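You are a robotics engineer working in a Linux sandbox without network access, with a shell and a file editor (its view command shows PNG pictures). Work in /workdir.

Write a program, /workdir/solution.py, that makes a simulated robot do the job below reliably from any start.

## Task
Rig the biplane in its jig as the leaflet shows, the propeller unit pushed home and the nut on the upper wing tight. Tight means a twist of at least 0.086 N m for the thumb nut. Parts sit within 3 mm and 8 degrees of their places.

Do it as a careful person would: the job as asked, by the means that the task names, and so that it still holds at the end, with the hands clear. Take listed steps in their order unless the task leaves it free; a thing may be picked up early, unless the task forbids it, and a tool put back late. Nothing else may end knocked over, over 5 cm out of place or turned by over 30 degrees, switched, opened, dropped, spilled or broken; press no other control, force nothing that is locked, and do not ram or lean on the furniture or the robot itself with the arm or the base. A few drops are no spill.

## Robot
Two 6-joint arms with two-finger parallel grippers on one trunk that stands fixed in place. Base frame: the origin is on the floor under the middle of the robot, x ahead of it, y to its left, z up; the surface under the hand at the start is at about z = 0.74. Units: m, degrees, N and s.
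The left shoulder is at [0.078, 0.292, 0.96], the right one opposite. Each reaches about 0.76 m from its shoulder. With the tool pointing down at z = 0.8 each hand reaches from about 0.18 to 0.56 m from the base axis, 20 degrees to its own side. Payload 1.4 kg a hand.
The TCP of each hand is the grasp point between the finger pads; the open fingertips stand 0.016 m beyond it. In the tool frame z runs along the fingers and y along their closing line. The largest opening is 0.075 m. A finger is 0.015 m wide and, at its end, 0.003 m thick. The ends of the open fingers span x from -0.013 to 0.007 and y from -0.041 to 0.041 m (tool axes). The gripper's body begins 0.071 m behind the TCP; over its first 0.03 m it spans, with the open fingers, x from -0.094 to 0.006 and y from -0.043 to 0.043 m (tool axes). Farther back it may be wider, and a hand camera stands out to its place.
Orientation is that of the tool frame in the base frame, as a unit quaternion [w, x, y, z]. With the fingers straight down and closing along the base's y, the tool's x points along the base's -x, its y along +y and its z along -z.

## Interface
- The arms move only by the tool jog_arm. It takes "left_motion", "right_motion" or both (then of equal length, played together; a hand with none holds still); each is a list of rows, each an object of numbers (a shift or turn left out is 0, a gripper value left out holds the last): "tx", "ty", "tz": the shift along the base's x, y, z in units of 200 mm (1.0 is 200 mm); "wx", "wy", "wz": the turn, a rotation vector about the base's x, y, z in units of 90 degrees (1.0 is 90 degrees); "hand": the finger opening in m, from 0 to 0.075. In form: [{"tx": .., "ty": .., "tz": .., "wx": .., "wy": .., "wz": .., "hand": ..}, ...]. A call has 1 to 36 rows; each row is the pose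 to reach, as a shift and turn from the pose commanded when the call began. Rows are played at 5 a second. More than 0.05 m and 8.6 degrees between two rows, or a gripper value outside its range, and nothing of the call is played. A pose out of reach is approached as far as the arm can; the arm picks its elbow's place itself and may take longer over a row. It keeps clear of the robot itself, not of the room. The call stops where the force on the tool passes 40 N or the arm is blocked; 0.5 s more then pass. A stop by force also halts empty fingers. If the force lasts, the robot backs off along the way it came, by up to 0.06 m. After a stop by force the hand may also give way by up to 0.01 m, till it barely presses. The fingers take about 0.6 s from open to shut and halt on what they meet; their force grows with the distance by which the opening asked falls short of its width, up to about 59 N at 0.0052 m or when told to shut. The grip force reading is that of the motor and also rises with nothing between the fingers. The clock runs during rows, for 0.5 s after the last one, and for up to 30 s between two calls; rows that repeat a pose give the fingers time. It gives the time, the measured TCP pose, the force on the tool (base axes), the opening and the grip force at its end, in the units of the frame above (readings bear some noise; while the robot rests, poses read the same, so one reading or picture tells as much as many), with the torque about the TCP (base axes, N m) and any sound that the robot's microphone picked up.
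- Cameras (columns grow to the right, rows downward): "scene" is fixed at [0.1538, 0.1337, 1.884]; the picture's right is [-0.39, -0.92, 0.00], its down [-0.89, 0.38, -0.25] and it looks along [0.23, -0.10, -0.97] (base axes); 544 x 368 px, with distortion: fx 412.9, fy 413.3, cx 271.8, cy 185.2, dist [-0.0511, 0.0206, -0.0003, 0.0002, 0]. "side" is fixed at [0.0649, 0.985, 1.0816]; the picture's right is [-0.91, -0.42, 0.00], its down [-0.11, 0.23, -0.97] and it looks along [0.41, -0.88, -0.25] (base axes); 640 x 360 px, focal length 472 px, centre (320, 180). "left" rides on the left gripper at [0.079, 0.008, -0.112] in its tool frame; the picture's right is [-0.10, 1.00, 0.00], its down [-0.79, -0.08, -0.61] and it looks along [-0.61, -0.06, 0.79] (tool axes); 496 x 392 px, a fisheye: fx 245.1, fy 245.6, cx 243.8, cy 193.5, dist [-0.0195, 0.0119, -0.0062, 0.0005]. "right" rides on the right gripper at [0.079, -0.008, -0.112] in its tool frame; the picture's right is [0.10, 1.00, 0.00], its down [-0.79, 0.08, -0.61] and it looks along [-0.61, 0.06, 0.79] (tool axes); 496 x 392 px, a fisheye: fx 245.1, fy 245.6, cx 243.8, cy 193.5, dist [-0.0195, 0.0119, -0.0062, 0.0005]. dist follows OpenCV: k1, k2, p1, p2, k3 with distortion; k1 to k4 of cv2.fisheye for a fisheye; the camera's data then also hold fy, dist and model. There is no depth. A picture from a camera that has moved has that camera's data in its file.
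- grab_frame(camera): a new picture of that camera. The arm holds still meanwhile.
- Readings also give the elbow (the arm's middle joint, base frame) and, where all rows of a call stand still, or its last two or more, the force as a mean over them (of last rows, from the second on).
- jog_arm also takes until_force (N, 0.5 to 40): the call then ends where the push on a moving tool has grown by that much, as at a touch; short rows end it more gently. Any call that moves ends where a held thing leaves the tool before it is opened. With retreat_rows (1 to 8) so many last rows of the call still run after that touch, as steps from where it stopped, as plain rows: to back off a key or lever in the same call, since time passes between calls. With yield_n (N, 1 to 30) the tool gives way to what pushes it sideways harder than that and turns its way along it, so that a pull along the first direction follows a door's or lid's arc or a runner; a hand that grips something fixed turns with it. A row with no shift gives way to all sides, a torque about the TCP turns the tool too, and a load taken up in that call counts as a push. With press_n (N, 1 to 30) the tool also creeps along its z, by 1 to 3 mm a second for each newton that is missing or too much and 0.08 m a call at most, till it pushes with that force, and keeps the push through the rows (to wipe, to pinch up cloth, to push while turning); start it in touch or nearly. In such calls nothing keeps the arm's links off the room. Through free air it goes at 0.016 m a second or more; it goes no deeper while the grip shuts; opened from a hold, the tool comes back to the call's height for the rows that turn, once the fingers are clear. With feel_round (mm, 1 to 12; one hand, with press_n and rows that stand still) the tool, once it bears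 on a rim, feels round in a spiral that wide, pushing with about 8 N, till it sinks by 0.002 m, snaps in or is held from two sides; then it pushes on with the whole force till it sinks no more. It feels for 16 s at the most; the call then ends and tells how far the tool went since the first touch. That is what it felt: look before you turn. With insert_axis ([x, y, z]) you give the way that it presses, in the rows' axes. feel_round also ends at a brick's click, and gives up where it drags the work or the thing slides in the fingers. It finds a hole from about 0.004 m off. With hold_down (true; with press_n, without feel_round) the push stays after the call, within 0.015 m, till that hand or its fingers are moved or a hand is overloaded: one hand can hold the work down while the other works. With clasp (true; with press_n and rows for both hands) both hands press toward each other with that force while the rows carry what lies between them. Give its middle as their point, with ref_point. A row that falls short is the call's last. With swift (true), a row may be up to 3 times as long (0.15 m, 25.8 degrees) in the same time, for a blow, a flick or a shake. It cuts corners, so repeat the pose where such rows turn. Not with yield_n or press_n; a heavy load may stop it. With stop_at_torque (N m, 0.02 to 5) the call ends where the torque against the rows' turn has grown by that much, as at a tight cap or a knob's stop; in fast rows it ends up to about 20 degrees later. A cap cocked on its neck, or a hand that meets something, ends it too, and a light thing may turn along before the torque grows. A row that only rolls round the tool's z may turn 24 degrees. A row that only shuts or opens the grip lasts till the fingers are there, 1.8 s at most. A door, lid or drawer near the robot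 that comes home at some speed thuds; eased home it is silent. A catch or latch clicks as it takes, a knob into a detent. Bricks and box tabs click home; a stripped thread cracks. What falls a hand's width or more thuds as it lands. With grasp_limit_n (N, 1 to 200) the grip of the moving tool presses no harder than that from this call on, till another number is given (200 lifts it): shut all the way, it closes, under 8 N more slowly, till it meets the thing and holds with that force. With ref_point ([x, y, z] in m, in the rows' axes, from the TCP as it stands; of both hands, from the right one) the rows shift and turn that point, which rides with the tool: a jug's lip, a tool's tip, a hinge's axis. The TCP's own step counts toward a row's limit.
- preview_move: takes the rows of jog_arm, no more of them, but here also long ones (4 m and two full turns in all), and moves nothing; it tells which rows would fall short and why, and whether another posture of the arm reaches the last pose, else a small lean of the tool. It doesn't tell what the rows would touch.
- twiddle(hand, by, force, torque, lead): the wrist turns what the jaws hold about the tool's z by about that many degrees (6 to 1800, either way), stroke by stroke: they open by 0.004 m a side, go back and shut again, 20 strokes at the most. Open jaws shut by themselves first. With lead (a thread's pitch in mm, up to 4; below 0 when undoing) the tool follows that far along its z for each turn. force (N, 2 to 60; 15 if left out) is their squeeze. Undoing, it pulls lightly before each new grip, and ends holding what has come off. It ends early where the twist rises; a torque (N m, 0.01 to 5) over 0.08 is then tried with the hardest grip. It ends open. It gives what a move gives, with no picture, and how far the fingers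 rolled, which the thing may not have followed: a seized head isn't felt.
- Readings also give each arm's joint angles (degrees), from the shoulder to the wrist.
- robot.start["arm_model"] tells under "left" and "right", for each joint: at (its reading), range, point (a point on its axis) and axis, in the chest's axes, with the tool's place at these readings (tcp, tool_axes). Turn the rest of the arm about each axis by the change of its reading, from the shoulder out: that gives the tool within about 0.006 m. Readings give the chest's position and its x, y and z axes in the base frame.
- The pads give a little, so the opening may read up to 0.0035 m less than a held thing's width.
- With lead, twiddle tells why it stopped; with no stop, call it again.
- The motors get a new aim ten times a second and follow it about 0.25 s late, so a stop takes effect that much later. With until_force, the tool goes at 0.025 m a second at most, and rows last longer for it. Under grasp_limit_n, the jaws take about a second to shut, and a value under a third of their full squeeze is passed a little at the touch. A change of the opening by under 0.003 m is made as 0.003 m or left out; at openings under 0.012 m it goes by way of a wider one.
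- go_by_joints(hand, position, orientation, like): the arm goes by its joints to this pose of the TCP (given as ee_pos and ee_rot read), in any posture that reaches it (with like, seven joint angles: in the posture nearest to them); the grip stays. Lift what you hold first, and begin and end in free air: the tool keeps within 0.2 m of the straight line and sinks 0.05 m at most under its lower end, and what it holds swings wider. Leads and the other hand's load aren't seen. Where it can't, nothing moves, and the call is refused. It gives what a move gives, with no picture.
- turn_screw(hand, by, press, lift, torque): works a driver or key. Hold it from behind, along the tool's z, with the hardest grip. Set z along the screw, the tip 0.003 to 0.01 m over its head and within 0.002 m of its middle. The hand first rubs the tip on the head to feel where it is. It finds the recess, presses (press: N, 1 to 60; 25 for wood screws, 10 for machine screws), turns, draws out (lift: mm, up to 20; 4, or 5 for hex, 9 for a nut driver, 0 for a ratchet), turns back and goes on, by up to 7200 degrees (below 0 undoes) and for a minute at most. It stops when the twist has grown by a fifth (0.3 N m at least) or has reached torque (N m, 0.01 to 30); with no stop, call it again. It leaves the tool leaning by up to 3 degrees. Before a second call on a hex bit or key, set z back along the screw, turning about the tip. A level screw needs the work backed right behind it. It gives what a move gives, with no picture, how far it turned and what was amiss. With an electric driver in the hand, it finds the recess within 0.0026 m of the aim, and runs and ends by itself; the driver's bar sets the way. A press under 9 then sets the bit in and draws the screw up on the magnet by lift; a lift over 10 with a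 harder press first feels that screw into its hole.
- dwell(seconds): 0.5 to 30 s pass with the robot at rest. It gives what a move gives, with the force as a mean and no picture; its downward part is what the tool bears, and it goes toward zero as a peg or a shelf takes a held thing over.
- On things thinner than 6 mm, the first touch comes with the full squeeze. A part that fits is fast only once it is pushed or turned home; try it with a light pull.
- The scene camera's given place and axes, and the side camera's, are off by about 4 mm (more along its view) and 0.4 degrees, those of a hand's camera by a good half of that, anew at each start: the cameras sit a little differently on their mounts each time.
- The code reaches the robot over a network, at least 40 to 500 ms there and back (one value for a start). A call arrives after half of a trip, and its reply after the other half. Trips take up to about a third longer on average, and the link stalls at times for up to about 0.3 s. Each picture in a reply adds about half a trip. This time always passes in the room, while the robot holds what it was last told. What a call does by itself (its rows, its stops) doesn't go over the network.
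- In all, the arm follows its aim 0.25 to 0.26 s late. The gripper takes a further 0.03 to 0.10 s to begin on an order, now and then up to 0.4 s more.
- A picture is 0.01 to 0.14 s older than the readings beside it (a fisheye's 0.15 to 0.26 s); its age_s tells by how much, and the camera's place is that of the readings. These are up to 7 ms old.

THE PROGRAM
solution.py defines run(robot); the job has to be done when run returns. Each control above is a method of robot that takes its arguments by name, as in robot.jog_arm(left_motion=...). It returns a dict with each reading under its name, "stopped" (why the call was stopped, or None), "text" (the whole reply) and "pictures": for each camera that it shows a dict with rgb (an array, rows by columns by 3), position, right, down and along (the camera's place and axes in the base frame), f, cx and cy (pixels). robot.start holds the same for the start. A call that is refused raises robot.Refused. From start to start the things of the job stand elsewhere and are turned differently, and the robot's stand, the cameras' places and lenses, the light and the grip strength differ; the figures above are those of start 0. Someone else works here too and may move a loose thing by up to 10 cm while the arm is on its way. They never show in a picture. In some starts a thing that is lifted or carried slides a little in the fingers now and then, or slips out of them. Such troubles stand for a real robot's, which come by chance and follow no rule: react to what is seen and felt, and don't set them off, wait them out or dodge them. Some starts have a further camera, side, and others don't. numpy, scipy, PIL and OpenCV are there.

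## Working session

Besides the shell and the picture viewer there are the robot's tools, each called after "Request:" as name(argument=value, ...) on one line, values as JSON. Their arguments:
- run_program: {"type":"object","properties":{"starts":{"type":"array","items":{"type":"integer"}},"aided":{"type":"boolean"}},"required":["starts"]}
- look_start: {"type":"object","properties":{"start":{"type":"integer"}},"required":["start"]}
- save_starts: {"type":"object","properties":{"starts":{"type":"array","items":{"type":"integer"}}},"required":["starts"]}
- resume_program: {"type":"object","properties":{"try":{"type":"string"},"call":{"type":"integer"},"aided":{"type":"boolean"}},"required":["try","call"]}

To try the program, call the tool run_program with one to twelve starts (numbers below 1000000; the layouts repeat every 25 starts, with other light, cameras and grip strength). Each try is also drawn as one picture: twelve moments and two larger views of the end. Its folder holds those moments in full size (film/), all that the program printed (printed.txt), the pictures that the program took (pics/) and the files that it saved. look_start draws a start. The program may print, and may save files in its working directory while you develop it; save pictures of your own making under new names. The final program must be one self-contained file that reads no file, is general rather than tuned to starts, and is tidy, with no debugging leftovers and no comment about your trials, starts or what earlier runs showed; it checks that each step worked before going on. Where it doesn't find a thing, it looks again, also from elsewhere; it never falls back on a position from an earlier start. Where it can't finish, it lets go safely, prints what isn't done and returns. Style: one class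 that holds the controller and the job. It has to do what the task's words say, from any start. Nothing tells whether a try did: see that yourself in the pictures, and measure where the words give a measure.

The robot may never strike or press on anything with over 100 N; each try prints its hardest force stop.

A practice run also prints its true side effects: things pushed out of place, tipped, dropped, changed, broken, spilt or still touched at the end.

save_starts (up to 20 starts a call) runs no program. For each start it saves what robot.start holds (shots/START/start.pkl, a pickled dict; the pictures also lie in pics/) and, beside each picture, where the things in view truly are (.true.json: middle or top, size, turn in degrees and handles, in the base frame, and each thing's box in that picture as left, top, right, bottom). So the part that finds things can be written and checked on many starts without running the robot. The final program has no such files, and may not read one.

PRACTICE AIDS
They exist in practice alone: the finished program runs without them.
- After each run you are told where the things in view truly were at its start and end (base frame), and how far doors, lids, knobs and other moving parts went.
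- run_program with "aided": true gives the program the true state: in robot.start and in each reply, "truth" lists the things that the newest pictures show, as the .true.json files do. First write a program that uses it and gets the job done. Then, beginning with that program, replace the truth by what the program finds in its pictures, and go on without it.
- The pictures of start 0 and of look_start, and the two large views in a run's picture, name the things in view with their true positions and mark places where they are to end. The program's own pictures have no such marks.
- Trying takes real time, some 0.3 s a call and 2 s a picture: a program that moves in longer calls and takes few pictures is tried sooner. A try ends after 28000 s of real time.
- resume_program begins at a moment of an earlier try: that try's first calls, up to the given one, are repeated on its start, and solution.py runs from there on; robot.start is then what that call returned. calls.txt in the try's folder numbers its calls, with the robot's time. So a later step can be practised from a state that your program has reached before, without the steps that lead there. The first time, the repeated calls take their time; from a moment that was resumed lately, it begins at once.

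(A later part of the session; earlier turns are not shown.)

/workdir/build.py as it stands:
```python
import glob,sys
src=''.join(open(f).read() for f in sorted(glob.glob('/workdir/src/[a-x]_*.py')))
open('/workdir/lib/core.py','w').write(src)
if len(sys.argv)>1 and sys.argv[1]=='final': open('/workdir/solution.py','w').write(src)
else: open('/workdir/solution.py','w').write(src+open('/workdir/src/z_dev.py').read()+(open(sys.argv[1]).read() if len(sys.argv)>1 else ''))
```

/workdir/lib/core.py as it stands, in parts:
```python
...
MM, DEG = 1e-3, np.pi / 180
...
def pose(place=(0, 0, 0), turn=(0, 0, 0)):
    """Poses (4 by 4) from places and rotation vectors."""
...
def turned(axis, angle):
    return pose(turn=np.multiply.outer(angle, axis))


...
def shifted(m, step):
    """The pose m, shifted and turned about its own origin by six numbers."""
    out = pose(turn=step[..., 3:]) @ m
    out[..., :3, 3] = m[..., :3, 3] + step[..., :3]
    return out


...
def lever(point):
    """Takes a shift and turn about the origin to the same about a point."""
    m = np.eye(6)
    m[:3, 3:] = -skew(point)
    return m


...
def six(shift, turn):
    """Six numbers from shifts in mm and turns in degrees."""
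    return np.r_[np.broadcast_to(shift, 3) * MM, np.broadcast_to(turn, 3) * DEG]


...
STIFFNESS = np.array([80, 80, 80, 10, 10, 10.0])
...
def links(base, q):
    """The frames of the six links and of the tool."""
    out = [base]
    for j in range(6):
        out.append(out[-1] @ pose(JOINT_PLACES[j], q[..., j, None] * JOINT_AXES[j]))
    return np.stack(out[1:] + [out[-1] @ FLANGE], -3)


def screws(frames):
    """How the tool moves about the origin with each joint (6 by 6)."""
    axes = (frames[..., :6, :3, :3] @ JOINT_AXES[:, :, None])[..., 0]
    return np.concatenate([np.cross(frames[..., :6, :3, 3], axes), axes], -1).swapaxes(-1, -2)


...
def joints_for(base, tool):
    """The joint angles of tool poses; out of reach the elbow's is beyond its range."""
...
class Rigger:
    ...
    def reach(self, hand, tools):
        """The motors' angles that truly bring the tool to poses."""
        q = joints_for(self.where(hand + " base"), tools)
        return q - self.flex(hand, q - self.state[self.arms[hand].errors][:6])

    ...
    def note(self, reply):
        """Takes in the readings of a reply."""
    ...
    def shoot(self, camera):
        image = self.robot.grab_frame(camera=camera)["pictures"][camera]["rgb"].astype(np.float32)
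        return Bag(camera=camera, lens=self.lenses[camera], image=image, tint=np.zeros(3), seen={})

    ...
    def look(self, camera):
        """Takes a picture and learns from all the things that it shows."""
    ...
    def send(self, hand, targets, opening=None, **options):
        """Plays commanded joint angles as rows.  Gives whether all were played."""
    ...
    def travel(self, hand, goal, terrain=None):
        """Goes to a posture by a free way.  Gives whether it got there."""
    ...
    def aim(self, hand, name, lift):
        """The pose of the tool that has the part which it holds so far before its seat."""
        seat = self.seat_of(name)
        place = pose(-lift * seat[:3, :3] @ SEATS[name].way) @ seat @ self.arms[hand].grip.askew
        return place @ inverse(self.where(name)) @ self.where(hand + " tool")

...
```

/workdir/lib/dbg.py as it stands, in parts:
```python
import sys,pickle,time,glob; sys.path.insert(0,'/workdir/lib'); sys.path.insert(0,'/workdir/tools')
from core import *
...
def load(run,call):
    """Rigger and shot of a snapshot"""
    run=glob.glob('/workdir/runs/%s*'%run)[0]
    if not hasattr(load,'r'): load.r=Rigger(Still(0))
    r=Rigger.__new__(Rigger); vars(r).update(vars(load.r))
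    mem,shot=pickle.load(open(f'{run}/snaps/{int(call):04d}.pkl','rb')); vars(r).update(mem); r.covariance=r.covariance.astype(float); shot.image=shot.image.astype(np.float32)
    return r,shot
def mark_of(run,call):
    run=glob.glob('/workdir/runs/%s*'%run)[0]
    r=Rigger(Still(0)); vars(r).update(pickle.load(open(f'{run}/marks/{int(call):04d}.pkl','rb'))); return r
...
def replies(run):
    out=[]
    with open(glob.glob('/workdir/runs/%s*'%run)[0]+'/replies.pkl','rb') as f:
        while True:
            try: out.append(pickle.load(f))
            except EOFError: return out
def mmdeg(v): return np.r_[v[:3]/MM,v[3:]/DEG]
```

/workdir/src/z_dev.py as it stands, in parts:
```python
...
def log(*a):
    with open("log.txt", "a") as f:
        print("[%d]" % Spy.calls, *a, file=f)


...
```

```bash
cd /workdir && cat > /tmp/a.py <<'E'
import sys; sys.path.insert(0,'/workdir/lib')
from dbg import *
for c in (34,36,38,50,73):
    r,s=load('013',c); a=r.arms['left']; print(c,a.q/DEG,'cmd-q',(a.command-a.q)/DEG,'bias',a.bias/DEG,a.band/DEG)
R=replies('013'); r,s=load('013',34); a=r.arms['left']; q0=None
for c,k,kw,rp in R:
    if k=='jog_arm' and 39<c<62:
        q=a.q; r.note(rp); print(c,len(kw['left_motion']),(a.q-q)/DEG,rp['left_wrist_force'],rp['left_torque'])
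print(R[1][3]); print(R[0][3]['text'])
E
python3 /tmp/a.py; cat runs/013_start9/pics/*left.json | head -30; ls runs/013_start9/pics | head
```

```text
34 [-42.01  64.9  -49.87  65.55  -4.62  52.09] cmd-q [ 0.01 -0.53  0.13 -0.51  0.36 -0.48] bias [-0.   -0.18 -0.1  -0.12  0.07  0.06] [0.49 1.42 1.03 1.49 1.01 0.82]
36 [-41.98  64.69 -49.2   65.3   -4.61  52.11] cmd-q [-0.02 -0.32 -0.54 -0.27  0.35 -0.5 ] bias [-0.   -0.18 -0.1  -0.12  0.07  0.06] [0.49 1.42 1.03 1.49 1.01 0.82]
38 [-41.73  63.16 -44.74  61.47  -4.92  51.69] cmd-q [ 0.1   0.39 -0.49 -1.11 -0.49 -0.23] bias [-0.   -0.18 -0.18 -0.32  0.07  0.06] [0.49 1.42 0.95 1.69 1.01 0.82]
50 [-41.77  64.36 -46.95  61.46  -4.98  51.1 ] cmd-q [-0.02  0.27  0.15 -0.42 -0.04  0.16] bias [-0.   -0.12 -0.18 -0.32  0.07  0.06] [0.49 1.48 0.95 1.69 1.01 0.82]
73 [-41.87  65.58 -49.3   63.11  -5.11  51.21] cmd-q [ 0.05  0.33 -0.68 -0.15 -0.04  0.07] bias [-0.   -0.12 -0.18 -0.32  0.07  0.06] [0.49 1.48 0.95 1.69 1.01 0.82]
40 5 [ 0.29 -0.96  3.23 -4.66 -0.5  -0.99] [1.8, -1.7, 0.9] [0.12, 0.04, 0.04]
41 6 [ 0.04 -0.09  0.33  0.04  0.02  0.02] [-4.4, 3.5, -0.9] [0.03, -0.03, -0.01]
42 5 [-0.02  0.01  0.01  0.   -0.   -0.01] [-5.5, 4.9, -0.1] [0.02, -0.03, 0.0]
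43 5 [-0.07  0.2  -0.3   0.29  0.08 -0.02] [-0.1, 0.5, 0.5] [0.14, 0.06, 0.01]
44 5 [-0.01  0.   -0.   -0.01 -0.   -0.  ] [2.4, -2.3, 1.5] [0.11, 0.06, -0.02]
45 5 [-0.01 -0.07  0.2  -0.12  0.03 -0.  ] [-3.8, 3.9, 0.3] [0.09, 0.05, -0.03]
46 5 [ 0.01  0.1  -0.01 -0.01 -0.03  0.  ] [-1.6, 1.0, 1.0] [0.07, 0.01, 0.01]
47 5 [ 0.01 -0.01 -0.03 -0.04  0.03  0.01] [-2.6, 2.4, 0.1] [0.07, 0.01, 0.02]
48 5 [-0.01  0.1  -0.19  0.11 -0.   -0.01] [3.4, -1.4, 0.6] [0.05, 0.07, 0.0]
49 5 [ 0.02  0.18 -0.32  0.3   0.01  0.01] [-4.6, 3.7, -0.4] [-0.03, -0.01, -0.02]
52 5 [-0.02  0.16 -0.32  0.16 -0.11  0.08] [2.8, -3.0, 1.5] [0.08, 0.08, -0.02]
53 5 [ 0.02  0.11 -0.2   0.2   0.01  0.01] [-2.4, 3.0, 0.3] [-0.06, -0.01, 0.06]
54 5 [-0.01  0.17 -0.32  0.19 -0.   -0.  ] [1.6, -1.8, 2.3] [0.01, 0.1, 0.01]
55 5 [ 0.02  0.04 -0.11  0.07  0.    0.01] [3.4, -3.8, 2.8] [0.02, 0.03, 0.01]
56 5 [-0.02 -0.07  0.17 -0.09 -0.   -0.01] [1.1, -1.4, 0.9] [0.07, 0.06, 0.02]
57 5 [ 0.01 -0.03  0.07 -0.06  0.   -0.  ] [-1.2, 2.5, 0.5] [0.01, 0.01, -0.01]
58 5 [ 0.03  0.07 -0.13  0.08 -0.01  0.01] [0.1, 0.0, 2.0] [0.04, 0.02, 0.04]
59 5 [ 0.01  0.1  -0.2   0.2  -0.1   0.03] [-1.8, 2.0, 0.2] [0.02, -0.01, -0.01]
60 5 [-0.04  0.09 -0.2   0.1   0.01 -0.01] [2.5, -2.1, 2.3] [0.05, 0.08, 0.01]
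61 5 [-0.    0.01 -0.01  0.18  0.01  0.03] [-1.9, 1.1, 0.5] [-0.02, 0.01, 0.01]
{'stopped': None, 'text': 'taken', 'taken': ''}
clock: 94.1
left_ee_pos: [0.4637, -0.0351, 0.8226]
left_ee_rot: [0.085, 0.731, 0.676, -0.033]
left_wrist_force: [7.5, -6.7, 1.2]
left_torque: [0.16, 0.11, -0.08]
left_gripper_width: 0.0512
left_finger_force: 26.1
left_joint angles: [42.0, 64.9, 0.0, 40.1, 65.5, 85.4, -52.1]
left_elbow: [0.252, 0.127, 1.072]
right_ee_pos: [0.182, -0.3569, 0.9945]
right_ee_rot: [0.044, 0.215, 0.976, -0.011]
right_wrist_force: [-0.9, -0.4, 0.5]
right_torque: [-0.02, -0.02, 0.03]
right_gripper_width: 0.0752
right_finger_force: 0.1
right_joint angles: [-24.9, -25.2, 0.0, 120.1, 79.9, 90.1, 0.0]
right_elbow: [-0.024, -0.2611, 1.1992]
left joints allow a turn about the tool's z of: [60.0, -30.0]
chest position: [-0.0, -0.0, 0.96]
chest axes: [[1.0, 0.0, 0.0], [0.0, 1.0, 0.0], [0.0, 0.0, 1.0]]
{"position": [0.4023, 0.3726, 0.8922], "right": [0.9838, -0.1599, 0.0803], "down": [-0.1707, -0.7038, 0.6895], "along": [-0.0538, -0.6921, -0.7198], "f": 245.1, "cx": 243.8, "cy": 193.5, "fy": 245.6, "dist": [-0.0195, 0.0119, -0.0062, 0.0005], "model": "fisheye", "age_s": 0.159}{"position": [0.47, 0.0619, 0.9204], "right": [0.9817, -0.1662, 0.0925], "down": [-0.181, -0.6671, 0.7226], "along": [-0.0584, -0.7261, -0.685], "f": 245.1, "cx": 243.8, "cy": 193.5, "fy": 245.6, "dist": [-0.0195, 0.0119, -0.0062, 0.0005], "model": "fisheye", "age_s": 0.154}{"position": [0.4689, 0.065, 0.9121], "right": [0.9827, -0.1542, 0.1021], "down": [-0.1792, -0.6584, 0.7309], "along": [-0.0455, -0.7367, -0.6747], "f": 245.1, "cx": 243.8, "cy": 193.5, "fy": 245.6, "dist": [-0.0195, 0.0119, -0.0062, 0.0005], "model": "fisheye", "age_s": 0.162}{"position": [0.4714, 0.0613, 0.9108], "right": [0.983, -0.143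, 0.1148], "down": [-0.1809, -0.6502, 0.7379], "along": [-0.0309, -0.7461, -0.6651], "f": 245.1, "cx": 243.8, "cy": 193.5, "fy": 245.6, "dist": [-0.0195, 0.0119, -0.0062, 0.0005], "model": "fisheye", "age_s": 0.179}{"position": [0.472, 0.0596, 0.911], "right": [0.9832, -0.1479, 0.1064], "down": [-0.1778, -0.6525, 0.7365], "along": [-0.0396, -0.7431, -0.668], "f": 245.1, "cx": 243.8, "cy": 193.5, "fy": 245.6, "dist": [-0.0195, 0.0119, -0.0062, 0.0005], "model": "fisheye", "age_s": 0.18}{"position": [0.4716, 0.0609, 0.9107], "right": [0.9818, -0.1477, 0.1199], "down": [-0.1873, -0.6434, 0.7422], "along": [-0.0325, -0.7512, -0.6594], "f": 245.1, "cx": 243.8, "cy": 193.5, "fy": 245.6, "dist": [-0.0195, 0.0119, -0.0062, 0.0005], "model": "fisheye", "age_s": 0.167}{"position": [0.4712, 0.0608, 0.9102], "right": [0.9825, -0.1473, 0.1135], "down": [-0.1825, -0.6467, 0.7405], "along": [-0.0358, -0.7484, -0.6623], "f": 245.1, "cx": 243.8, "cy": 193.5, "fy": 245.6, "dist": [-0.0195, 0.0119, -0.0062, 0.0005], "model": "fisheye", "age_s": 0.171}{"position": [0.4719, 0.0596, 0.9105], "right": [0.9824, -0.1484, 0.1132], "down": [-0.183, -0.6477, 0.7395], "along": [-0.0364, -0.7472, -0.6636], "f": 245.1, "cx": 243.8, "cy": 193.5, "fy": 245.6, "dist": [-0.0195, 0.0119, -0.0062, 0.0005], "model": "fisheye", "age_s": 0.171}{"position": [0.4714, 0.0614, 0.91], "right": [0.982, -0.1458, 0.1202], "down": [-0.1864, -0.6423, 0.7434], "along": [-0.0313, -0.7525, -0.6579], "f": 245.1, "cx": 243.8, "cy": 193.5, "fy": 245.6, "dist": [-0.0195, 0.0119, -0.0062, 0.0005], "model": "fisheye", "age_s": 0.158}{"position": [0.4719, 0.0608, 0.9107], "right": [0.9821, -0.1464, 0.1186], "down": [-0.1858, -0.6472, 0.7394], "along": [-0.0316, -0.7482, -0.6628], "f": 245.1, "cx": 243.8, "cy": 193.5, "fy": 245.6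, "dist": [-0.0195, 0.0119, -0.0062, 0.0005], "model": "fisheye", "age_s": 0.166}{"position": [0.4712, 0.0609, 0.9106], "right": [0.9828, -0.1479, 0.11], "down": [-0.1805, -0.6516, 0.7368], "along": [-0.0374, -0.744, -0.6671], "f": 245.1, "cx": 243.8, "cy": 193.5, "fy": 245.6, "dist": [-0.0195, 0.0119, -0.0062, 0.0005], "model": "fisheye", "age_s": 0.183}044_left.json
044_left.png
047_left.json
047_left.png
050_right.json
050_right.png
052_left.json
052_left.png
053_right.json
053_right.png
```

```bash
cd /workdir && cat > /tmp/x1.py <<'E'


class Trial(Dev):
    def trial(self, resumed):
        name = "lower wing"
        hand, other = "left", "right"
        arm = self.arms[hand]
        arm.grip.askew = np.eye(4)
        tool = self.aim(hand, name, 0.075)
        for back in (0, 0.03, 0.08):
            goal = self.reach(hand, pose((-back * 0.77, back * 0.64, 0)) @ tool)
            log("travel", self.travel(hand, goal), goal / DEG)
            log("  q-goal", (arm.q - goal) / DEG, self.robot.last[hand + "_wrist_force"])
            for i in range(5):
                self.note(self.robot.dwell(seconds=0.5 + 0.07 * i))
                log("  q-goal", (arm.q - goal) / DEG, self.robot.last[hand + "_wrist_force"])
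            self.send(hand, [arm.q + arm.bias]); goal = arm.q
            for i in range(4):
                self.send(hand, [arm.command])
                log("  centred", (arm.q - goal) / DEG, self.robot.last[hand + "_wrist_force"])
            for k in range(10):
                self.send(hand, [goal + arm.bias + np.eye(6)[1] * (0.3 * k + step) * DEG for step in (0.1, 0.2, 0.3, 0.3)])
                log("  lead %.1f" % (0.3 * k + .3), (arm.q - goal) / DEG, self.robot.last[hand + "_wrist_force"])
E
python3 build.py /tmp/x1.py
```

```text
(no output)
```

Request:
resume_program(try="012_start9", call=32)

```text
start 9: the program ran to its end; ended at 171 s after 62 calls; force stops 0; side effects: biplane lower is still touched; picture: runs/014_start9/film.png
truly, at the start (base frame, m): lower wing middle [0.395, 0.27, 0.76], turned -90.0 degrees; upper wing middle [0.477, 0.27, 0.757], turned -90.0 degrees; tailplane middle [0.557, 0.27, 0.756], turned -90.0 degrees; fuselage middle [0.547, 0.071, 0.775], turned -98.0 degrees; wing strut middle [0.537, -0.364, 0.775], turned -90.0 degrees; wing strut middle [0.537, -0.4, 0.775], turned -90.0 degrees; wing pylon middle [0.615, -0.305, 0.751], turned -146.0 degrees; tail fin middle [0.542, -0.436, 0.77], turned -90.0 degrees; propeller unit middle [0.411, -0.4, 0.771], turned -90.0 degrees; thumb nut middle [0.56, -0.174, 0.746], turned 9.0 degrees; mailing box lid flap middle [0.3, -0.581, 0.741], turned to 0.0 degrees (shut 90.0, open 0.0); mailing box left lid wing middle [0.191, -0.671, 0.741], turned to 0.0 degrees (shut 90.0, open 0.0); mailing box lid middle [0.3, -0.673, 0.741], turned to 0.0 degrees (shut 90.0, open 0.0); mailing box right lid wing middle [0.409, -0.671, 0.741], turned to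 0.0 degrees (shut 90.0, open 0.0); mailing box left back ear middle [0.181, -0.771, 0.741], turned to 0.0 degrees (shut 90.0, open 0.0); mailing box back wall middle [0.3, -0.77, 0.741], turned to -0.0 degrees (shut 90.0, open 0.0)
truly, at the end (base frame, m): lower wing middle [0.401, 0.018, 0.852], turned -90.0 degrees; upper wing middle [0.477, 0.27, 0.757], turned -90.0 degrees; tailplane middle [0.557, 0.27, 0.756], turned -90.0 degrees; fuselage middle [0.547, 0.071, 0.775], turned -98.0 degrees; wing strut middle [0.537, -0.364, 0.775], turned -90.0 degrees; wing strut middle [0.537, -0.4, 0.775], turned -90.0 degrees; wing pylon middle [0.615, -0.305, 0.751], turned -146.0 degrees; tail fin middle [0.542, -0.436, 0.77], turned -90.0 degrees; propeller unit middle [0.411, -0.4, 0.771], turned -90.0 degrees; thumb nut middle [0.56, -0.174, 0.746], turned 9.0 degrees; biplane leaflet middle [0.722, -0.015, 0.885], turned -90.0 degrees; mailing box lid flap middle [0.3, -0.581, 0.741], turned to 0.0 degrees (shut 90.0, open 0.0); mailing box left lid wing middle [0.191, -0.671, 0.741], turned to 0.0 degrees (shut 90.0, open 0.0); mailing box lid middle [0.3, -0.673, 0.741], turned to 0.0 degrees (shut 90.0, open 0.0)
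truly, parts that move: mailing box lid flap turns from 90 (shut) to 0 (open) degrees: 0 at the start, 0 to 0 on the way, 0 at the end; mailing box left lid wing turns from 90 (shut) to 0 (open) degrees: 0 at the start, 0 to 0 on the way, 0 at the end; mailing box lid turns from 90 (shut) to 0 (open) degrees: 0 at the start, 0 to 0 on the way, 0 at the end; mailing box right lid wing turns from 90 (shut) to 0 (open) degrees: 0 at the start, 0 to 0 on the way, 0 at the end; mailing box left back ear turns from 90 (shut) to 0 (open) degrees: 0 at the start, 0 to 0 on the way, 0 at the end; mailing box back wall turns from 90 (shut) to 0 (open) degrees: -0 at the start, -0 to -0 on the way, -0 at the end
```

```bash
cd /workdir && cat $(ls -d runs/* | tail -1)/log.txt | cut -c1-200
```

```text
[32] travel False [-41.97  68.07 -68.62  80.5   -4.33  51.58]
[32]   q-goal [ 34.42 -43.27  99.12 -50.19  -1.86  34.55] [0.6, 0.7, -1.3]
[33]   q-goal [ 34.38 -43.29  99.1  -50.19  -1.88  34.54] [1.2, -0.1, -1.2]
[34]   q-goal [ 34.38 -43.3   99.1  -50.19  -1.88  34.54] [0.7, -0.2, -1.8]
[35]   q-goal [ 34.38 -43.31  99.1  -50.22  -1.88  34.54] [0.9, -0.7, -1.5]
[36]   q-goal [ 34.38 -43.32  99.1  -50.21  -1.88  34.54] [0.7, 0.2, -0.8]
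[37]   q-goal [ 34.38 -43.32  99.09 -50.22  -1.88  34.54] [1.0, -0.1, -1.0]
[39]   centred [0. 0. 0. 0. 0. 0.] [0.2, 0.6, 0.0]
[40]   centred [ 0.    0.   -0.01 -0.01  0.    0.  ] [-0.9, 0.3, -0.5]
[41]   centred [ 0.    0.   -0.01 -0.01  0.    0.  ] [0.6, -0.4, -0.3]
[42]   centred [ 0.   -0.01 -0.01  0.    0.    0.  ] [0.7, 0.7, 0.1]
[43]   lead 0.3 [-0.    0.02 -0.    0.03 -0.    0.  ] [-0.4, 0.0, 0.5]
[44]   lead 0.6 [ 0.    0.04  0.   -0.02 -0.    0.  ] [0.1, -0.5, 0.7]
[45]   lead 0.9 [-0.    0.1  -0.01  0.01 -0.    0.  ] [-1.9, -0.3, 0.4]
[46]   lead 1.2 [ 0.02  0.13  0.01 -0.    0.    0.01] [-2.6, 0.4, 1.0]
[47]   lead 1.5 [ 0.01  0.14  0.03 -0.08 -0.    0.  ] [-1.7, 0.7, 1.7]
[48]   lead 1.8 [ 0.01  0.54  0.01 -0.02 -0.02 -0.01] [-2.8, 0.2, 1.4]
[49]   lead 2.1 [ 0.01  0.62  0.06 -0.11 -0.02 -0.01] [-1.7, 0.3, 2.4]
[50]   lead 2.4 [ 0.02  1.    0.05 -0.1  -0.    0.  ] [-2.7, 0.7, 1.9]
[51]   lead 2.7 [ 0.01  1.4   0.06 -0.09  0.   -0.02] [-3.4, 1.0, 2.0]
[52]   lead 3.0 [ 0.01  1.52  0.04 -0.14 -0.   -0.02] [-1.2, -0.2, 2.1]
[53] travel True [-42.09  51.93 -37.62  65.67  -4.32  51.45]
[53]   q-goal [-0.04 -0.03 -0.21  0.21 -0.28  0.65] [2.2, -1.2, 0.0]
[54]   q-goal [-0.05 -0.03 -0.21  0.22 -0.26  0.65] [2.1, -1.5, 1.5]
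[55]   q-goal [-0.06 -0.02 -0.2   0.22 -0.26  0.65] [2.2, -1.4, 0.9]
[56]   q-goal [-0.06 -0.02 -0.2   0.22 -0.26  0.65] [2.1, -2.0, 0.7]
[57]   q-goal [-0.06 -0.03 -0.17  0.18 -0.26  0.65] [2.3, -1.2, 0.5]
[58]   q-goal [-0.06 -0.03 -0.16  0.17 -0.26  0.65] [1.4, -1.3, 1.6]
[60]   centred [ 0.01 -0.    0.01  0.01  0.    0.  ] [2.8, -1.6, 0.7]
[61]   centred [ 0.   -0.01  0.01  0.01  0.   -0.  ] [2.9, -2.9, 1.4]
[62]   centred [ 0.   -0.03  0.07 -0.02  0.    0.  ] [2.2, -2.2, 0.8]
[63]   centred [ 0.   -0.03  0.07 -0.02  0.    0.  ] [2.8, -2.4, 1.2]
[64]   lead 0.3 [ 0.08 -0.05  0.18 -0.1  -0.11  0.02] [-1.0, 1.0, 0.4]
[65]   lead 0.6 [ 0.02 -0.01  0.11 -0.08 -0.09  0.03] [3.1, -2.7, 1.3]
[66]   lead 0.9 [ 0.06 -0.05  0.32 -0.14 -0.11 -0.01] [-7.2, 6.2, -2.4]
[67]   lead 1.2 [ 0.04 -0.    0.21 -0.11 -0.08  0.04] [-1.2, 1.2, 1.0]
[68]   lead 1.5 [-0.    0.17  0.31 -0.18 -0.09  0.02] [-8.2, 6.7, -0.6]
[69]   lead 1.8 [-0.02  0.22  0.23 -0.19 -0.1   0.02] [-2.6, 3.4, 0.6]
[70]   lead 2.1 [ 0.04  0.3   0.23 -0.16 -0.12  0.01] [-2.5, 3.4, 0.6]
[71]   lead 2.4 [ 0.06  1.09  0.38 -0.23 -0.11  0.03] [-6.0, 6.8, -0.6]
[72]   lead 2.7 [-0.02  1.26  0.39 -0.22 -0.11  0.  ] [-8.3, 7.7, -0.9]
[73]   lead 3.0 [ 0.    1.36  0.21 -0.18 -0.1   0.01] [-2.5, 3.5, 0.6]
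[74] travel True [-42.31  38.17 -13.36  55.25  -4.34  51.1 ]
[74]   q-goal [ 0.02  0.84 -0.31  0.05 -0.23  0.11] [4.0, -4.3, 0.4]
[75]   q-goal [ 0.02  0.82 -0.26  0.01 -0.23  0.11] [4.8, -3.7, 0.4]
[76]   q-goal [ 0.02  0.81 -0.25  0.02 -0.23  0.11] [4.5, -3.5, -0.4]
[77]   q-goal [ 0.02  0.82 -0.25  0.02 -0.23  0.11] [4.4, -3.7, 0.3]
[78]   q-goal [ 0.03  0.8  -0.24  0.04 -0.23  0.11] [4.3, -3.3, 0.6]
[79]   q-goal [ 0.03  0.79 -0.21 -0.02 -0.23  0.11] [4.1, -3.6, 1.1]
[81]   centred [0. 0. 0. 0. 0. 0.] [0.4, 0.1, 0.1]
[82]   centred [ 0.01  0.   -0.01 -0.01  0.    0.  ] [0.0, -0.4, -0.7]
[83]   centred [ 0.01  0.   -0.01 -0.01  0.    0.  ] [0.7, -0.8, -0.3]
[84]   centred [ 0.01  0.   -0.01 -0.01  0.    0.  ] [0.2, 0.1, -0.7]
[85]   lead 0.3 [ 0.04  0.03 -0.    0.01 -0.05  0.01] [-2.3, 1.4, 0.5]
[86]   lead 0.6 [ 0.02  0.03 -0.01  0.   -0.03  0.01] [1.4, -1.4, 2.0]
[87]   lead 0.9 [-0.02  0.04  0.03  0.02 -0.04 -0.01] [-2.6, 2.8, 0.0]
[88]   lead 1.2 [-0.05  0.08  0.01  0.02 -0.04  0.03] [-0.5, 2.0, 0.4]
[89]   lead 1.5 [-0.02  0.09  0.04 -0.04 -0.04 -0.01] [0.0, -0.1, 1.5]
[90]   lead 1.8 [-0.02  0.13  0.1  -0.06 -0.1  -0.01] [-4.4, 3.1, 0.7]
[91]   lead 2.1 [-0.01  0.15  0.11 -0.07 -0.1   0.  ] [-1.5, 1.3, 1.2]
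[92]   lead 2.4 [-0.03  0.7   0.12 -0.06 -0.12  0.02] [-2.6, 2.3, 0.8]
[93]   lead 2.7 [-0.01  0.72  0.13 -0.07 -0.12  0.03] [-0.2, 0.8, 0.9]
[94]   lead 3.0 [ 0.02  1.33  0.13 -0.06 -0.09  0.05] [-1.1, 2.4, 0.6]
[94] MARK end clock 171.0
```

```bash
cd /workdir && cat > /tmp/a.py <<'E'
import sys; sys.path.insert(0,'/workdir/lib')
from dbg import *
r=mark_of('012',32); a=r.arms['left']; cmd=links(a.base,a.command)[6]
for c,k,kw,rp in replies('014'):
    if k=='jog_arm':
        row=kw['left_motion'][-1]; v=np.array([row[x] for x in('tx','ty','tz','wx','wy','wz')])*six(200,90); cmd=shifted(cmd,v)
    else: v=np.zeros(6)
    r.note(rp); F=links(a.base,a.q); J=lever(F[6,:3,3])@screws(F); tau=-J.T@np.r_[rp['left_wrist_force'],rp['left_torque']]
    qc=joints_for(a.base,cmd); inferred=-tau/STIFFNESS
    if 40<c<74 or c>80: print(c,k[:3],'cmd-q',(qc-a.q)/DEG,'excess',(inferred-(qc-a.q))/DEG, 'cart',mmdeg(J@(inferred-(qc-a.q)))[:3],'row',mmdeg(v)[:3] if abs(v).max()<.02 else '')
E
python3 /tmp/a.py
```

```text
41 jog cmd-q [-0.   -0.13 -0.19  0.06  0.07  0.06] excess [-0.08  0.1   0.03 -1.05 -0.41  0.05] cart [ 3.79 -2.2  -0.54] row [0. 0. 0.]
42 jog cmd-q [-0.   -0.11 -0.19  0.05  0.07  0.06] excess [ 0.18  0.03  0.01 -0.8   0.57  0.09] cart [3.57 2.32 0.3 ] row [0. 0. 0.]
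43 jog cmd-q [-0.    0.18 -0.15 -0.05  0.07  0.06] excess [-0.02 -0.27  0.18  0.4   0.08 -0.01] cart [-2.14  0.41  0.77] row [-0.95  0.12 -1.94]
44 jog cmd-q [-0.    0.47 -0.16  0.    0.07  0.05] excess [-0.12 -0.64  0.01 -0.26 -0.63  0.03] cart [ 2.69 -2.96  3.29] row [-0.9   0.12 -1.65]
45 jog cmd-q [ 0.    0.7  -0.14 -0.03  0.08  0.06] excess [-0.1  -0.58  0.61  2.45 -0.57 -0.51] cart [-13.56  -0.51   0.07] row [-0.9   0.12 -1.65]
46 jog cmd-q [-0.02  0.97 -0.16 -0.02  0.07  0.05] excess [ 0.12 -0.89  0.78  3.49  0.2  -1.02] cart [-18.27   3.71   1.21] row [-0.91  0.12 -1.64]
47 jog cmd-q [-0.01  1.26 -0.19  0.05  0.07  0.05] excess [ 0.16 -1.41  0.48  2.4   0.7  -0.47] cart [-9.35  4.22  5.71] row [-0.92  0.12 -1.64]
48 jog cmd-q [-0.01  1.17 -0.17  0.    0.09  0.07] excess [ 0.04 -1.18  0.75  3.44 -0.14 -0.89] cart [-17.02   2.06   2.89] row [-0.93  0.12 -1.63]
49 jog cmd-q [-0.01  1.39 -0.21  0.09  0.09  0.07] excess [ 0.04 -1.71  0.38  2.13  0.33 -0.29] cart [-6.61  2.08  7.67] row [-0.94  0.13 -1.63]
50 jog cmd-q [-0.02  1.31 -0.2   0.08  0.07  0.06] excess [ 0.14 -1.38  0.76  3.68  0.73 -0.65] cart [-16.94   5.24   4.42] row [-0.95  0.13 -1.62]
51 jog cmd-q [-0.01  1.21 -0.22  0.07  0.07  0.08] excess [ 0.22 -1.22  0.97  4.63  0.63 -1.04] cart [-23.24   6.19   2.71] row [-0.96  0.13 -1.62]
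52 jog cmd-q [-0.01  1.38 -0.2   0.12  0.07  0.08] excess [-0.05 -1.71  0.24  1.3   0.08 -0.33] cart [-2.1   0.21  8.3 ] row [-0.96  0.13 -1.61]
53 jog cmd-q [ 0.04 -0.07  0.06 -0.24  0.35 -0.6 ] excess [ 0.1  -0.02 -0.43 -2.76  0.06  1.35] cart [11.8  -8.39  3.1 ] row 
54 dwe cmd-q [ 0.05 -0.07  0.05 -0.24  0.33 -0.6 ] excess [-0.02 -0.57 -0.76 -3.25 -0.24  1.4 ] cart [ 13.79 -12.75   9.19] row [0. 0. 0.]
55 dwe cmd-q [ 0.06 -0.07  0.04 -0.25  0.33 -0.59] excess [ 0.02 -0.36 -0.64 -3.18  0.03  1.44] cart [ 13.7  -11.09   6.9 ] row [0. 0. 0.]
56 dwe cmd-q [ 0.06 -0.07  0.04 -0.25  0.33 -0.59] excess [-0.15 -0.3  -0.64 -3.53 -0.55  1.29] cart [ 12.6  -14.5    6.32] row [0. 0. 0.]
57 dwe cmd-q [ 0.06 -0.06  0.01 -0.2   0.33 -0.59] excess [ 0.1  -0.25 -0.54 -3.27  0.18  1.46] cart [ 14.29 -10.1    5.63] row [0. 0. 0.]
58 dwe cmd-q [ 0.06 -0.07  0.01 -0.19  0.33 -0.59] excess [-0.11 -0.57 -0.64 -2.5  -0.11  1.18] cart [ 10.58 -10.59   8.47] row [0. 0. 0.]
59 jog cmd-q [ 0.02 -0.09 -0.08 -0.12  0.08 -0.03] excess [-0.34 -0.12 -0.52 -4.53 -1.1   0.61] cart [ 12.51 -19.3    4.3 ] row [-0.33 -1.    0.65]
60 jog cmd-q [ 0.01 -0.09 -0.08 -0.12  0.08 -0.03] excess [ 0.16 -0.32 -0.59 -4.25  0.5   0.93] cart [ 18.2  -12.     6.87] row [0. 0. 0.]
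61 jog cmd-q [ 0.02 -0.09 -0.09 -0.13  0.08 -0.03] excess [-0.17 -0.6  -0.87 -5.45 -0.52  0.88] cart [ 19.31 -20.97  10.38] row [0. 0. 0.]
62 jog cmd-q [ 0.02 -0.07 -0.15 -0.09  0.08 -0.03] excess [-0.15 -0.35 -0.51 -4.02 -0.5   0.8 ] cart [ 13.47 -15.46   6.29] row [0. 0. 0.]
63 jog cmd-q [ 0.02 -0.07 -0.15 -0.09  0.08 -0.03] excess [-0.05 -0.54 -0.71 -4.99 -0.17  0.87] cart [ 18.56 -17.57   9.12] row [0. 0. 0.]
64 jog cmd-q [-0.08  0.26 -0.29  0.03  0.18  0.04] excess [ 0.16 -0.32  0.46  1.82  0.   -0.52] cart [-6.39  7.27  0.03] row [-0.45  0.16 -2.37]
65 jog cmd-q [-0.03  0.52 -0.22  0.01  0.16  0.03] excess [-0.03 -1.13 -0.67 -5.22 -0.02  0.95] cart [ 20.33 -18.2   13.97] row [-0.33  0.3  -2.49]
66 jog cmd-q [-0.07  0.86 -0.43  0.08  0.18  0.07] excess [ 0.11  0.49  2.54 13.16 -0.61 -1.87] cart [-52.16  44.79 -19.73] row [-0.34  0.31 -2.49]
67 jog cmd-q [-0.04  1.11 -0.32  0.04  0.15  0.02] excess [ 0.11 -1.35  0.44  2.28 -0.01 -0.46] cart [-6.89  7.2   8.49] row [-0.35  0.32 -2.49]
68 jog cmd-q [-0.    1.24 -0.42  0.12  0.16  0.03] excess [-0.04 -0.41  2.39 14.58 -0.52 -2.16] cart [-56.02  46.9  -11.74] row [-0.36  0.32 -2.48]
69 jog cmd-q [ 0.02  1.49 -0.34  0.12  0.17  0.04] excess [ 0.33 -1.41  1.    5.92  0.55 -0.85] cart [-18.07  21.84   5.7 ] row [-0.37  0.33 -2.48]
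70 jog cmd-q [-0.04  1.71 -0.35  0.1   0.19  0.05] excess [ 0.42 -1.64  0.99  5.8   0.57 -0.95] cart [-16.93  21.95   7.7 ] row [-0.38  0.34 -2.48]
71 jog cmd-q [-0.06  1.22 -0.49  0.17  0.19  0.03] excess [ 0.57 -0.44  2.21 12.26  0.94 -1.76] cart [-41.76  47.03  -8.43] row [-0.39  0.35 -2.48]
72 jog cmd-q [ 0.02  1.35 -0.5   0.15  0.18  0.05] excess [ 0.2  -0.32  2.68 15.4  -0.05 -2.29] cart [-57.71  52.97 -12.28] row [-0.4   0.36 -2.47]
73 jog cmd-q [-0.01  1.55 -0.32  0.12  0.17  0.05] excess [ 0.39 -1.47  0.97  5.72  0.85 -0.67] cart [-16.17  22.1    7.03] row [-0.41  0.37 -2.47]
81 jog cmd-q [ 0.1  -0.27 -0.11 -0.02  0.08  0.09] excess [ 0.01  0.23  0.06 -0.22  0.27  0.01] cart [ 0.76  0.45 -1.85] row [0. 0. 0.]
82 jog cmd-q [ 0.09 -0.27 -0.11 -0.02  0.07  0.08] excess [-0.23  0.46  0.18 -0.34 -0.7   0.16] cart [-2.49 -2.77 -4.41] row [0. 0. 0.]
83 jog cmd-q [ 0.09 -0.27 -0.11 -0.02  0.07  0.08] excess [-0.15  0.3  -0.05 -1.36 -0.16  0.11] cart [ 3.15 -4.99 -1.8 ] row [0. 0. 0.]
84 jog cmd-q [ 0.09 -0.27 -0.11 -0.02  0.07  0.08] excess [-0.02  0.48  0.22 -0.07 -0.23 -0.15] cart [-1.81  0.43 -4.6 ] row [0. 0. 0.]
85 jog cmd-q [-0.04  0.02 -0.05 -0.08  0.12  0.05] excess [-0.07 -0.    0.51  3.7  -0.53 -0.75] cart [-15.52  10.84  -3.3 ] row [-0.97 -0.21 -2.59]
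86 jog cmd-q [-0.02  0.31 -0.04 -0.08  0.1   0.05] excess [-0.06 -1.03 -0.73 -2.71  0.04  0.47] cart [ 12.65 -11.67  11.59] row [-0.35  0.32 -2.23]
87 jog cmd-q [ 0.01  0.6  -0.08 -0.09  0.11  0.07] excess [ 0.13 -0.39  0.85  5.1   0.08 -0.71] cart [-18.5   18.18  -1.97] row [-0.36  0.33 -2.23]
88 jog cmd-q [ 0.05  0.86 -0.06 -0.1   0.11  0.02] excess [ 0.33 -0.86  0.36  2.59  1.11 -0.12] cart [-4.79 12.23  4.59] row [-0.37  0.34 -2.22]
89 jog cmd-q [ 0.02  1.15 -0.09 -0.03  0.11  0.07] excess [-0.05 -1.59 -0.18 -0.   -0.01  0.  ] cart [ 2.28 -2.69 12.64] row [-0.38  0.34 -2.22]
90 jog cmd-q [ 0.02  1.41 -0.15 -0.01  0.17  0.06] excess [-0.19 -1.29  1.15  7.36 -0.85 -0.94] cart [-29.32  20.75   2.54] row [-0.39  0.35 -2.22]
91 jog cmd-q [ 0.    1.69 -0.16 -0.    0.17  0.06] excess [ 0.01 -1.92  0.37  2.78 -0.12 -0.45] cart [-8.42  7.02 11.94] row [-0.39  0.36 -2.21]
92 jog cmd-q [ 0.03  1.45 -0.17 -0.02  0.19  0.04] excess [-0.03 -1.48  0.74  4.59 -0.31 -0.44] cart [-16.54  13.31   6.8 ] row [-0.4   0.37 -2.21]
93 jog cmd-q [ 0.01  1.73 -0.18 -0.    0.19  0.03] excess [ 0.14 -1.91  0.2   1.24  0.45 -0.03] cart [-0.78  3.92 13.21] row [-0.41  0.38 -2.21]
94 jog cmd-q [-0.02  1.41 -0.18 -0.01  0.16  0.01] excess [ 0.38 -1.43  0.59  3.35  0.98 -0.31] cart [-7.41 14.49  7.9 ] row [-0.42  0.38 -2.21]
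```

```bash
cd /workdir && cat > /tmp/a.py <<'E'
import sys; sys.path.insert(0,'/workdir/lib')
from dbg import *
r=mark_of('012',32); a=r.arms['left']; cmd=links(a.base,a.command)[6]
for c,k,kw,rp in replies('014'):
    if k=='jog_arm':
        row=kw['left_motion'][-1]; v=np.array([row[x] for x in('tx','ty','tz','wx','wy','wz')])*six(200,90); cmd=shifted(cmd,v)
    r.note(rp); F=links(a.base,a.q); J=lever(F[6,:3,3])@screws(F); Jp=J[:3]
    qc=joints_for(a.base,cmd); tau=STIFFNESS*(qc-a.q)
    pred=-np.linalg.pinv(Jp.T)@tau; f=np.array(rp['left_wrist_force'])
    # joint command error of the three big joints which explains the force
    e=-(Jp.T@f)[:3]/80-(qc-a.q)[:3]
    if 41<c<53 or 62<c<74 or c>83: print(c,'cmd',cmd[:3,3]/MM,'f',f,'pred',pred,'e',e/DEG,'radial mm',(np.linalg.inv(turned(Z,a.q[0])[:3,:3])@(J[:3,:3]@e+J[:3,3]*-(e[1]+e[2])))/MM)
E
python3 /tmp/a.py
```

```text
42 cmd [397.67 281.07 790.18] f [0.7 0.7 0.1] pred [-0.25  0.03 -0.48] e [-0.18  0.21  0.38] radial mm [-0.77 -1.03 -2.35]
43 cmd [396.72 281.19 788.23] f [-0.4  0.   0.5] pred [-0.72  0.01  0.97] e [ 0.01 -0.12  0.11] radial mm [-0.48  0.04  0.27]
44 cmd [395.82 281.31 786.58] f [ 0.1 -0.5  0.7] pred [-1.21  0.01  2.33] e [ 0.12 -0.29  0.31] radial mm [-1.32  0.72  0.5 ]
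45 cmd [394.92 281.43 784.93] f [-1.9 -0.3  0.4] pred [-1.59 -0.01  3.47] e [ 0.1  -0.84 -0.34] radial mm [-0.1   0.57  5.52]
46 cmd [394.   281.55 783.29] f [-2.6  0.4  1. ] pred [-2.09  0.05  4.78] e [-0.04 -1.07 -0.47] radial mm [ 0.04 -0.24  7.14]
47 cmd [393.08 281.67 781.65] f [-1.7  0.7  1.7] pred [-2.63  0.01  6.17] e [-0.14 -1.1  -0.09] radial mm [-1.05 -0.79  6.04]
48 cmd [392.15 281.8  780.01] f [-2.8  0.2  1.4] pred [-2.4   0.01  5.73] e [ 0.   -1.2  -0.46] radial mm [-0.11  0.01  7.8 ]
49 cmd [391.21 281.92 778.38] f [-1.7  0.3  2.4] pred [-2.86  0.    6.81] e [-0.04 -1.07  0.05] radial mm [-1.41 -0.23  5.42]
50 cmd [390.27 282.05 776.76] f [-2.7  0.7  1.9] pred [-2.65  0.04  6.42] e [-0.11 -1.23 -0.35] radial mm [-0.35 -0.65  7.6 ]
51 cmd [389.31 282.18 775.14] f [-3.4  1.   2. ] pred [-2.48  0.01  5.98] e [-0.18 -1.21 -0.55] radial mm [ 0.35 -1.05  8.13]
52 cmd [388.35 282.3  773.53] f [-1.2 -0.2  2.1] pred [-2.69  0.    6.81] e [ 0.08 -1.07  0.14] radial mm [-1.66  0.44  5.15]
63 cmd [442.61 -17.29 878.98] f [ 2.8 -2.4  1.2] pred [-0.26  0.15 -0.23] e [0.   0.69 1.03] radial mm [  1.92   0.01 -10.07]
64 cmd [442.16 -17.13 876.61] f [-1.   1.   0.4] pred [-0.69  0.81  0.59] e [ 0.03 -0.21  0.12] radial mm [-0.6   0.29  1.14]
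65 cmd [441.83 -16.84 874.12] f [ 3.1 -2.7  1.3] pred [-0.96  0.85  1.35] e [0.06 0.16 1.2 ] radial mm [ 0.39  0.53 -6.56]
66 cmd [441.49 -16.53 871.63] f [-7.2  6.2 -2.4] pred [-1.63  1.52  2.19] e [ 0.   -2.25 -1.7 ] radial mm [-6.21  0.04 25.52]
67 cmd [441.14 -16.21 869.15] f [-1.2  1.2  1. ] pred [-1.76  1.54  2.93] e [-0.01 -0.87  0.22] radial mm [-2.45 -0.12  6.06]
68 cmd [440.79 -15.89 866.66] f [-8.2  6.7 -0.6] pred [-2.12  1.71  3.25] e [ 0.03 -2.09 -1.57] radial mm [-5.71  0.29 23.7 ]
69 cmd [440.42 -15.56 864.18] f [-2.6  3.4  0.6] pred [-2.28  1.77  3.96] e [-0.36 -1.54 -0.29] radial mm [-4.12 -3.08 13.68]
70 cmd [440.04 -15.22 861.7 ] f [-2.5  3.4  0.6] pred [-2.45  2.09  4.57] e [-0.32 -1.76 -0.27] radial mm [-4.71 -2.76 15.34]
71 cmd [439.66 -14.87 859.22] f [-6.   6.8 -0.6] pred [-2.07  1.86  3.2 ] e [-0.43 -2.02 -1.24] radial mm [-5.   -3.74 21.84]
72 cmd [439.26 -14.51 856.75] f [-8.3  7.7 -0.9] pred [-2.36  1.84  3.58] e [-0.23 -2.42 -1.72] radial mm [-5.99 -2.01 27.16]
73 cmd [438.85 -14.14 854.28] f [-2.5  3.5  0.6] pred [-2.22  1.8   4.2 ] e [-0.38 -1.63 -0.32] radial mm [-4.08 -3.27 14.65]
84 cmd [404.46  15.29 872.76] f [ 0.2  0.1 -0.7] pred [-0.05 -0.28 -0.88] e [-0.16  0.06 -0.  ] radial mm [ 0.23 -1.22 -0.44]
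85 cmd [403.49  15.07 870.17] f [-2.3  1.4  0.5] pred [-0.07  0.19  0.05] e [ 0.17 -0.03 -0.42] radial mm [0.22 1.3  2.04]
86 cmd [403.14  15.39 867.94] f [ 1.4 -1.4  2. ] pred [-0.46  0.42  0.98] e [0.08 0.42 0.83] radial mm [ 0.37  0.59 -6.65]
87 cmd [402.78  15.72 865.71] f [-2.6  2.8  0. ] pred [-0.95  0.69  1.87] e [-0.17 -0.85 -0.72] radial mm [-1.56 -1.33  9.22]
88 cmd [402.41  16.06 863.49] f [-0.5  2.   0.4] pred [-1.28  0.84  2.7 ] e [-0.44 -0.85 -0.23] radial mm [-1.91 -3.38  7.15]
89 cmd [402.03  16.4  861.27] f [ 0.  -0.1  1.5] pred [-1.64  1.21  3.59] e [ 0.   -0.69  0.38] radial mm [-2.2   0.02  3.34]
90 cmd [401.65  16.76 859.05] f [-4.4  3.1  0.7] pred [-2.06  1.56  4.39] e [ 0.12 -1.55 -0.85] radial mm [-3.4   0.92 14.83]
91 cmd [401.25  17.12 856.84] f [-1.5  1.3  1.2] pred [-2.38  1.86  5.26] e [-0.02 -1.46 -0.04] radial mm [-3.84 -0.13 10.69]
92 cmd [400.85  17.49 854.62] f [-2.6  2.3  0.8] pred [-2.12  1.57  4.51] e [-0.06 -1.44 -0.42] radial mm [-3.31 -0.46 12.25]
93 cmd [400.44  17.86 852.41] f [-0.2  0.8  0.9] pred [-2.43  1.87  5.39] e [-0.17 -1.5   0.19] radial mm [-4.01 -1.29 10.02]
94 cmd [400.02  18.24 850.21] f [-1.1  2.4  0.6] pred [-1.96  1.61  4.43] e [-0.34 -1.41 -0.24] radial mm [-3.17 -2.65 11.24]
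```

```bash
cd /workdir && cat > /tmp/x1.py <<'E'


class Trial(Dev):
    def trial(self, resumed):
        name = "lower wing"
        hand, other = "left", "right"
        arm = self.arms[hand]
        arm.grip.askew = np.eye(4)
        tool = self.aim(hand, name, 0.075)
        goal = self.reach(hand, pose((-0.03 * 0.77, 0.03 * 0.64, 0)) @ tool)
        log("travel", self.travel(hand, goal), goal / DEG)
        self.send(hand, [arm.q + arm.bias]); goal = arm.q
        self.look(hand)
        for key, size, n in (("tx", 0.2, 10), ("tx", -0.2, 10), ("tz", -0.2, 8), ("ty", 0.2, 6)):
            for i in range(n):
                reply = self.robot.jog_arm(left_motion=[{key: size / 200}] * 4)
                self.note(reply)
                log(key, "%.1f" % (size * (i + 1)), (arm.q - goal) / DEG, reply[hand + "_wrist_force"], reply[hand + "_ee_pos"])
                if key == "tx" and size > 0:
                    self.shoot(hand)
E
python3 build.py /tmp/x1.py
```

```text
(no output)
```

Request:
resume_program(try="012_start9", call=32)

```text
start 9: the program ran to its end; ended at 144 s after 47 calls; force stops 0; side effects: biplane lower is still touched; picture: runs/015_start9/film.png
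truly, at the start (base frame, m): lower wing middle [0.395, 0.27, 0.76], turned -90.0 degrees; upper wing middle [0.477, 0.27, 0.757], turned -90.0 degrees; tailplane middle [0.557, 0.27, 0.756], turned -90.0 degrees; fuselage middle [0.547, 0.071, 0.775], turned -98.0 degrees; wing strut middle [0.537, -0.364, 0.775], turned -90.0 degrees; wing strut middle [0.537, -0.4, 0.775], turned -90.0 degrees; wing pylon middle [0.615, -0.305, 0.751], turned -146.0 degrees; tail fin middle [0.542, -0.436, 0.77], turned -90.0 degrees; propeller unit middle [0.411, -0.4, 0.771], turned -90.0 degrees; thumb nut middle [0.56, -0.174, 0.746], turned 9.0 degrees; mailing box lid flap middle [0.3, -0.581, 0.741], turned to 0.0 degrees (shut 90.0, open 0.0); mailing box left lid wing middle [0.191, -0.671, 0.741], turned to 0.0 degrees (shut 90.0, open 0.0); mailing box lid middle [0.3, -0.673, 0.741], turned to 0.0 degrees (shut 90.0, open 0.0); mailing box right lid wing middle [0.409, -0.671, 0.741], turned to 0.0 degrees (shut 90.0, open 0.0); mailing box left back ear middle [0.181, -0.771, 0.741], turned to 0.0 degrees (shut 90.0, open 0.0); mailing box back wall middle [0.3, -0.77, 0.741], turned to -0.0 degrees (shut 90.0, open 0.0)
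truly, at the end (base frame, m): lower wing middle [0.441, -0.015, 0.862], turned -91.0 degrees; upper wing middle [0.477, 0.27, 0.757], turned -90.0 degrees; tailplane middle [0.557, 0.27, 0.756], turned -90.0 degrees; fuselage middle [0.547, 0.071, 0.775], turned -98.0 degrees; wing strut middle [0.537, -0.364, 0.775], turned -90.0 degrees; wing strut middle [0.537, -0.4, 0.775], turned -90.0 degrees; wing pylon middle [0.615, -0.305, 0.751], turned -146.0 degrees; tail fin middle [0.542, -0.436, 0.77], turned -90.0 degrees; propeller unit middle [0.411, -0.4, 0.771], turned -90.0 degrees; thumb nut middle [0.56, -0.174, 0.746], turned 9.0 degrees; biplane leaflet middle [0.722, -0.015, 0.885], turned -90.0 degrees; mailing box lid flap middle [0.3, -0.581, 0.741], turned to 0.0 degrees (shut 90.0, open 0.0); mailing box left lid wing middle [0.191, -0.671, 0.741], turned to 0.0 degrees (shut 90.0, open 0.0); mailing box lid middle [0.3, -0.673, 0.741], turned to 0.0 degrees (shut 90.0, open 0.0)
truly, parts that move: mailing box lid flap turns from 90 (shut) to 0 (open) degrees: 0 at the start, 0 to 0 on the way, 0 at the end; mailing box left lid wing turns from 90 (shut) to 0 (open) degrees: 0 at the start, 0 to 0 on the way, 0 at the end; mailing box lid turns from 90 (shut) to 0 (open) degrees: 0 at the start, 0 to 0 on the way, 0 at the end; mailing box right lid wing turns from 90 (shut) to 0 (open) degrees: 0 at the start, 0 to 0 on the way, 0 at the end; mailing box left back ear turns from 90 (shut) to 0 (open) degrees: 0 at the start, 0 to 0 on the way, 0 at the end; mailing box back wall turns from 90 (shut) to 0 (open) degrees: -0 at the start, -0 to -0 on the way, -0 at the end
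```

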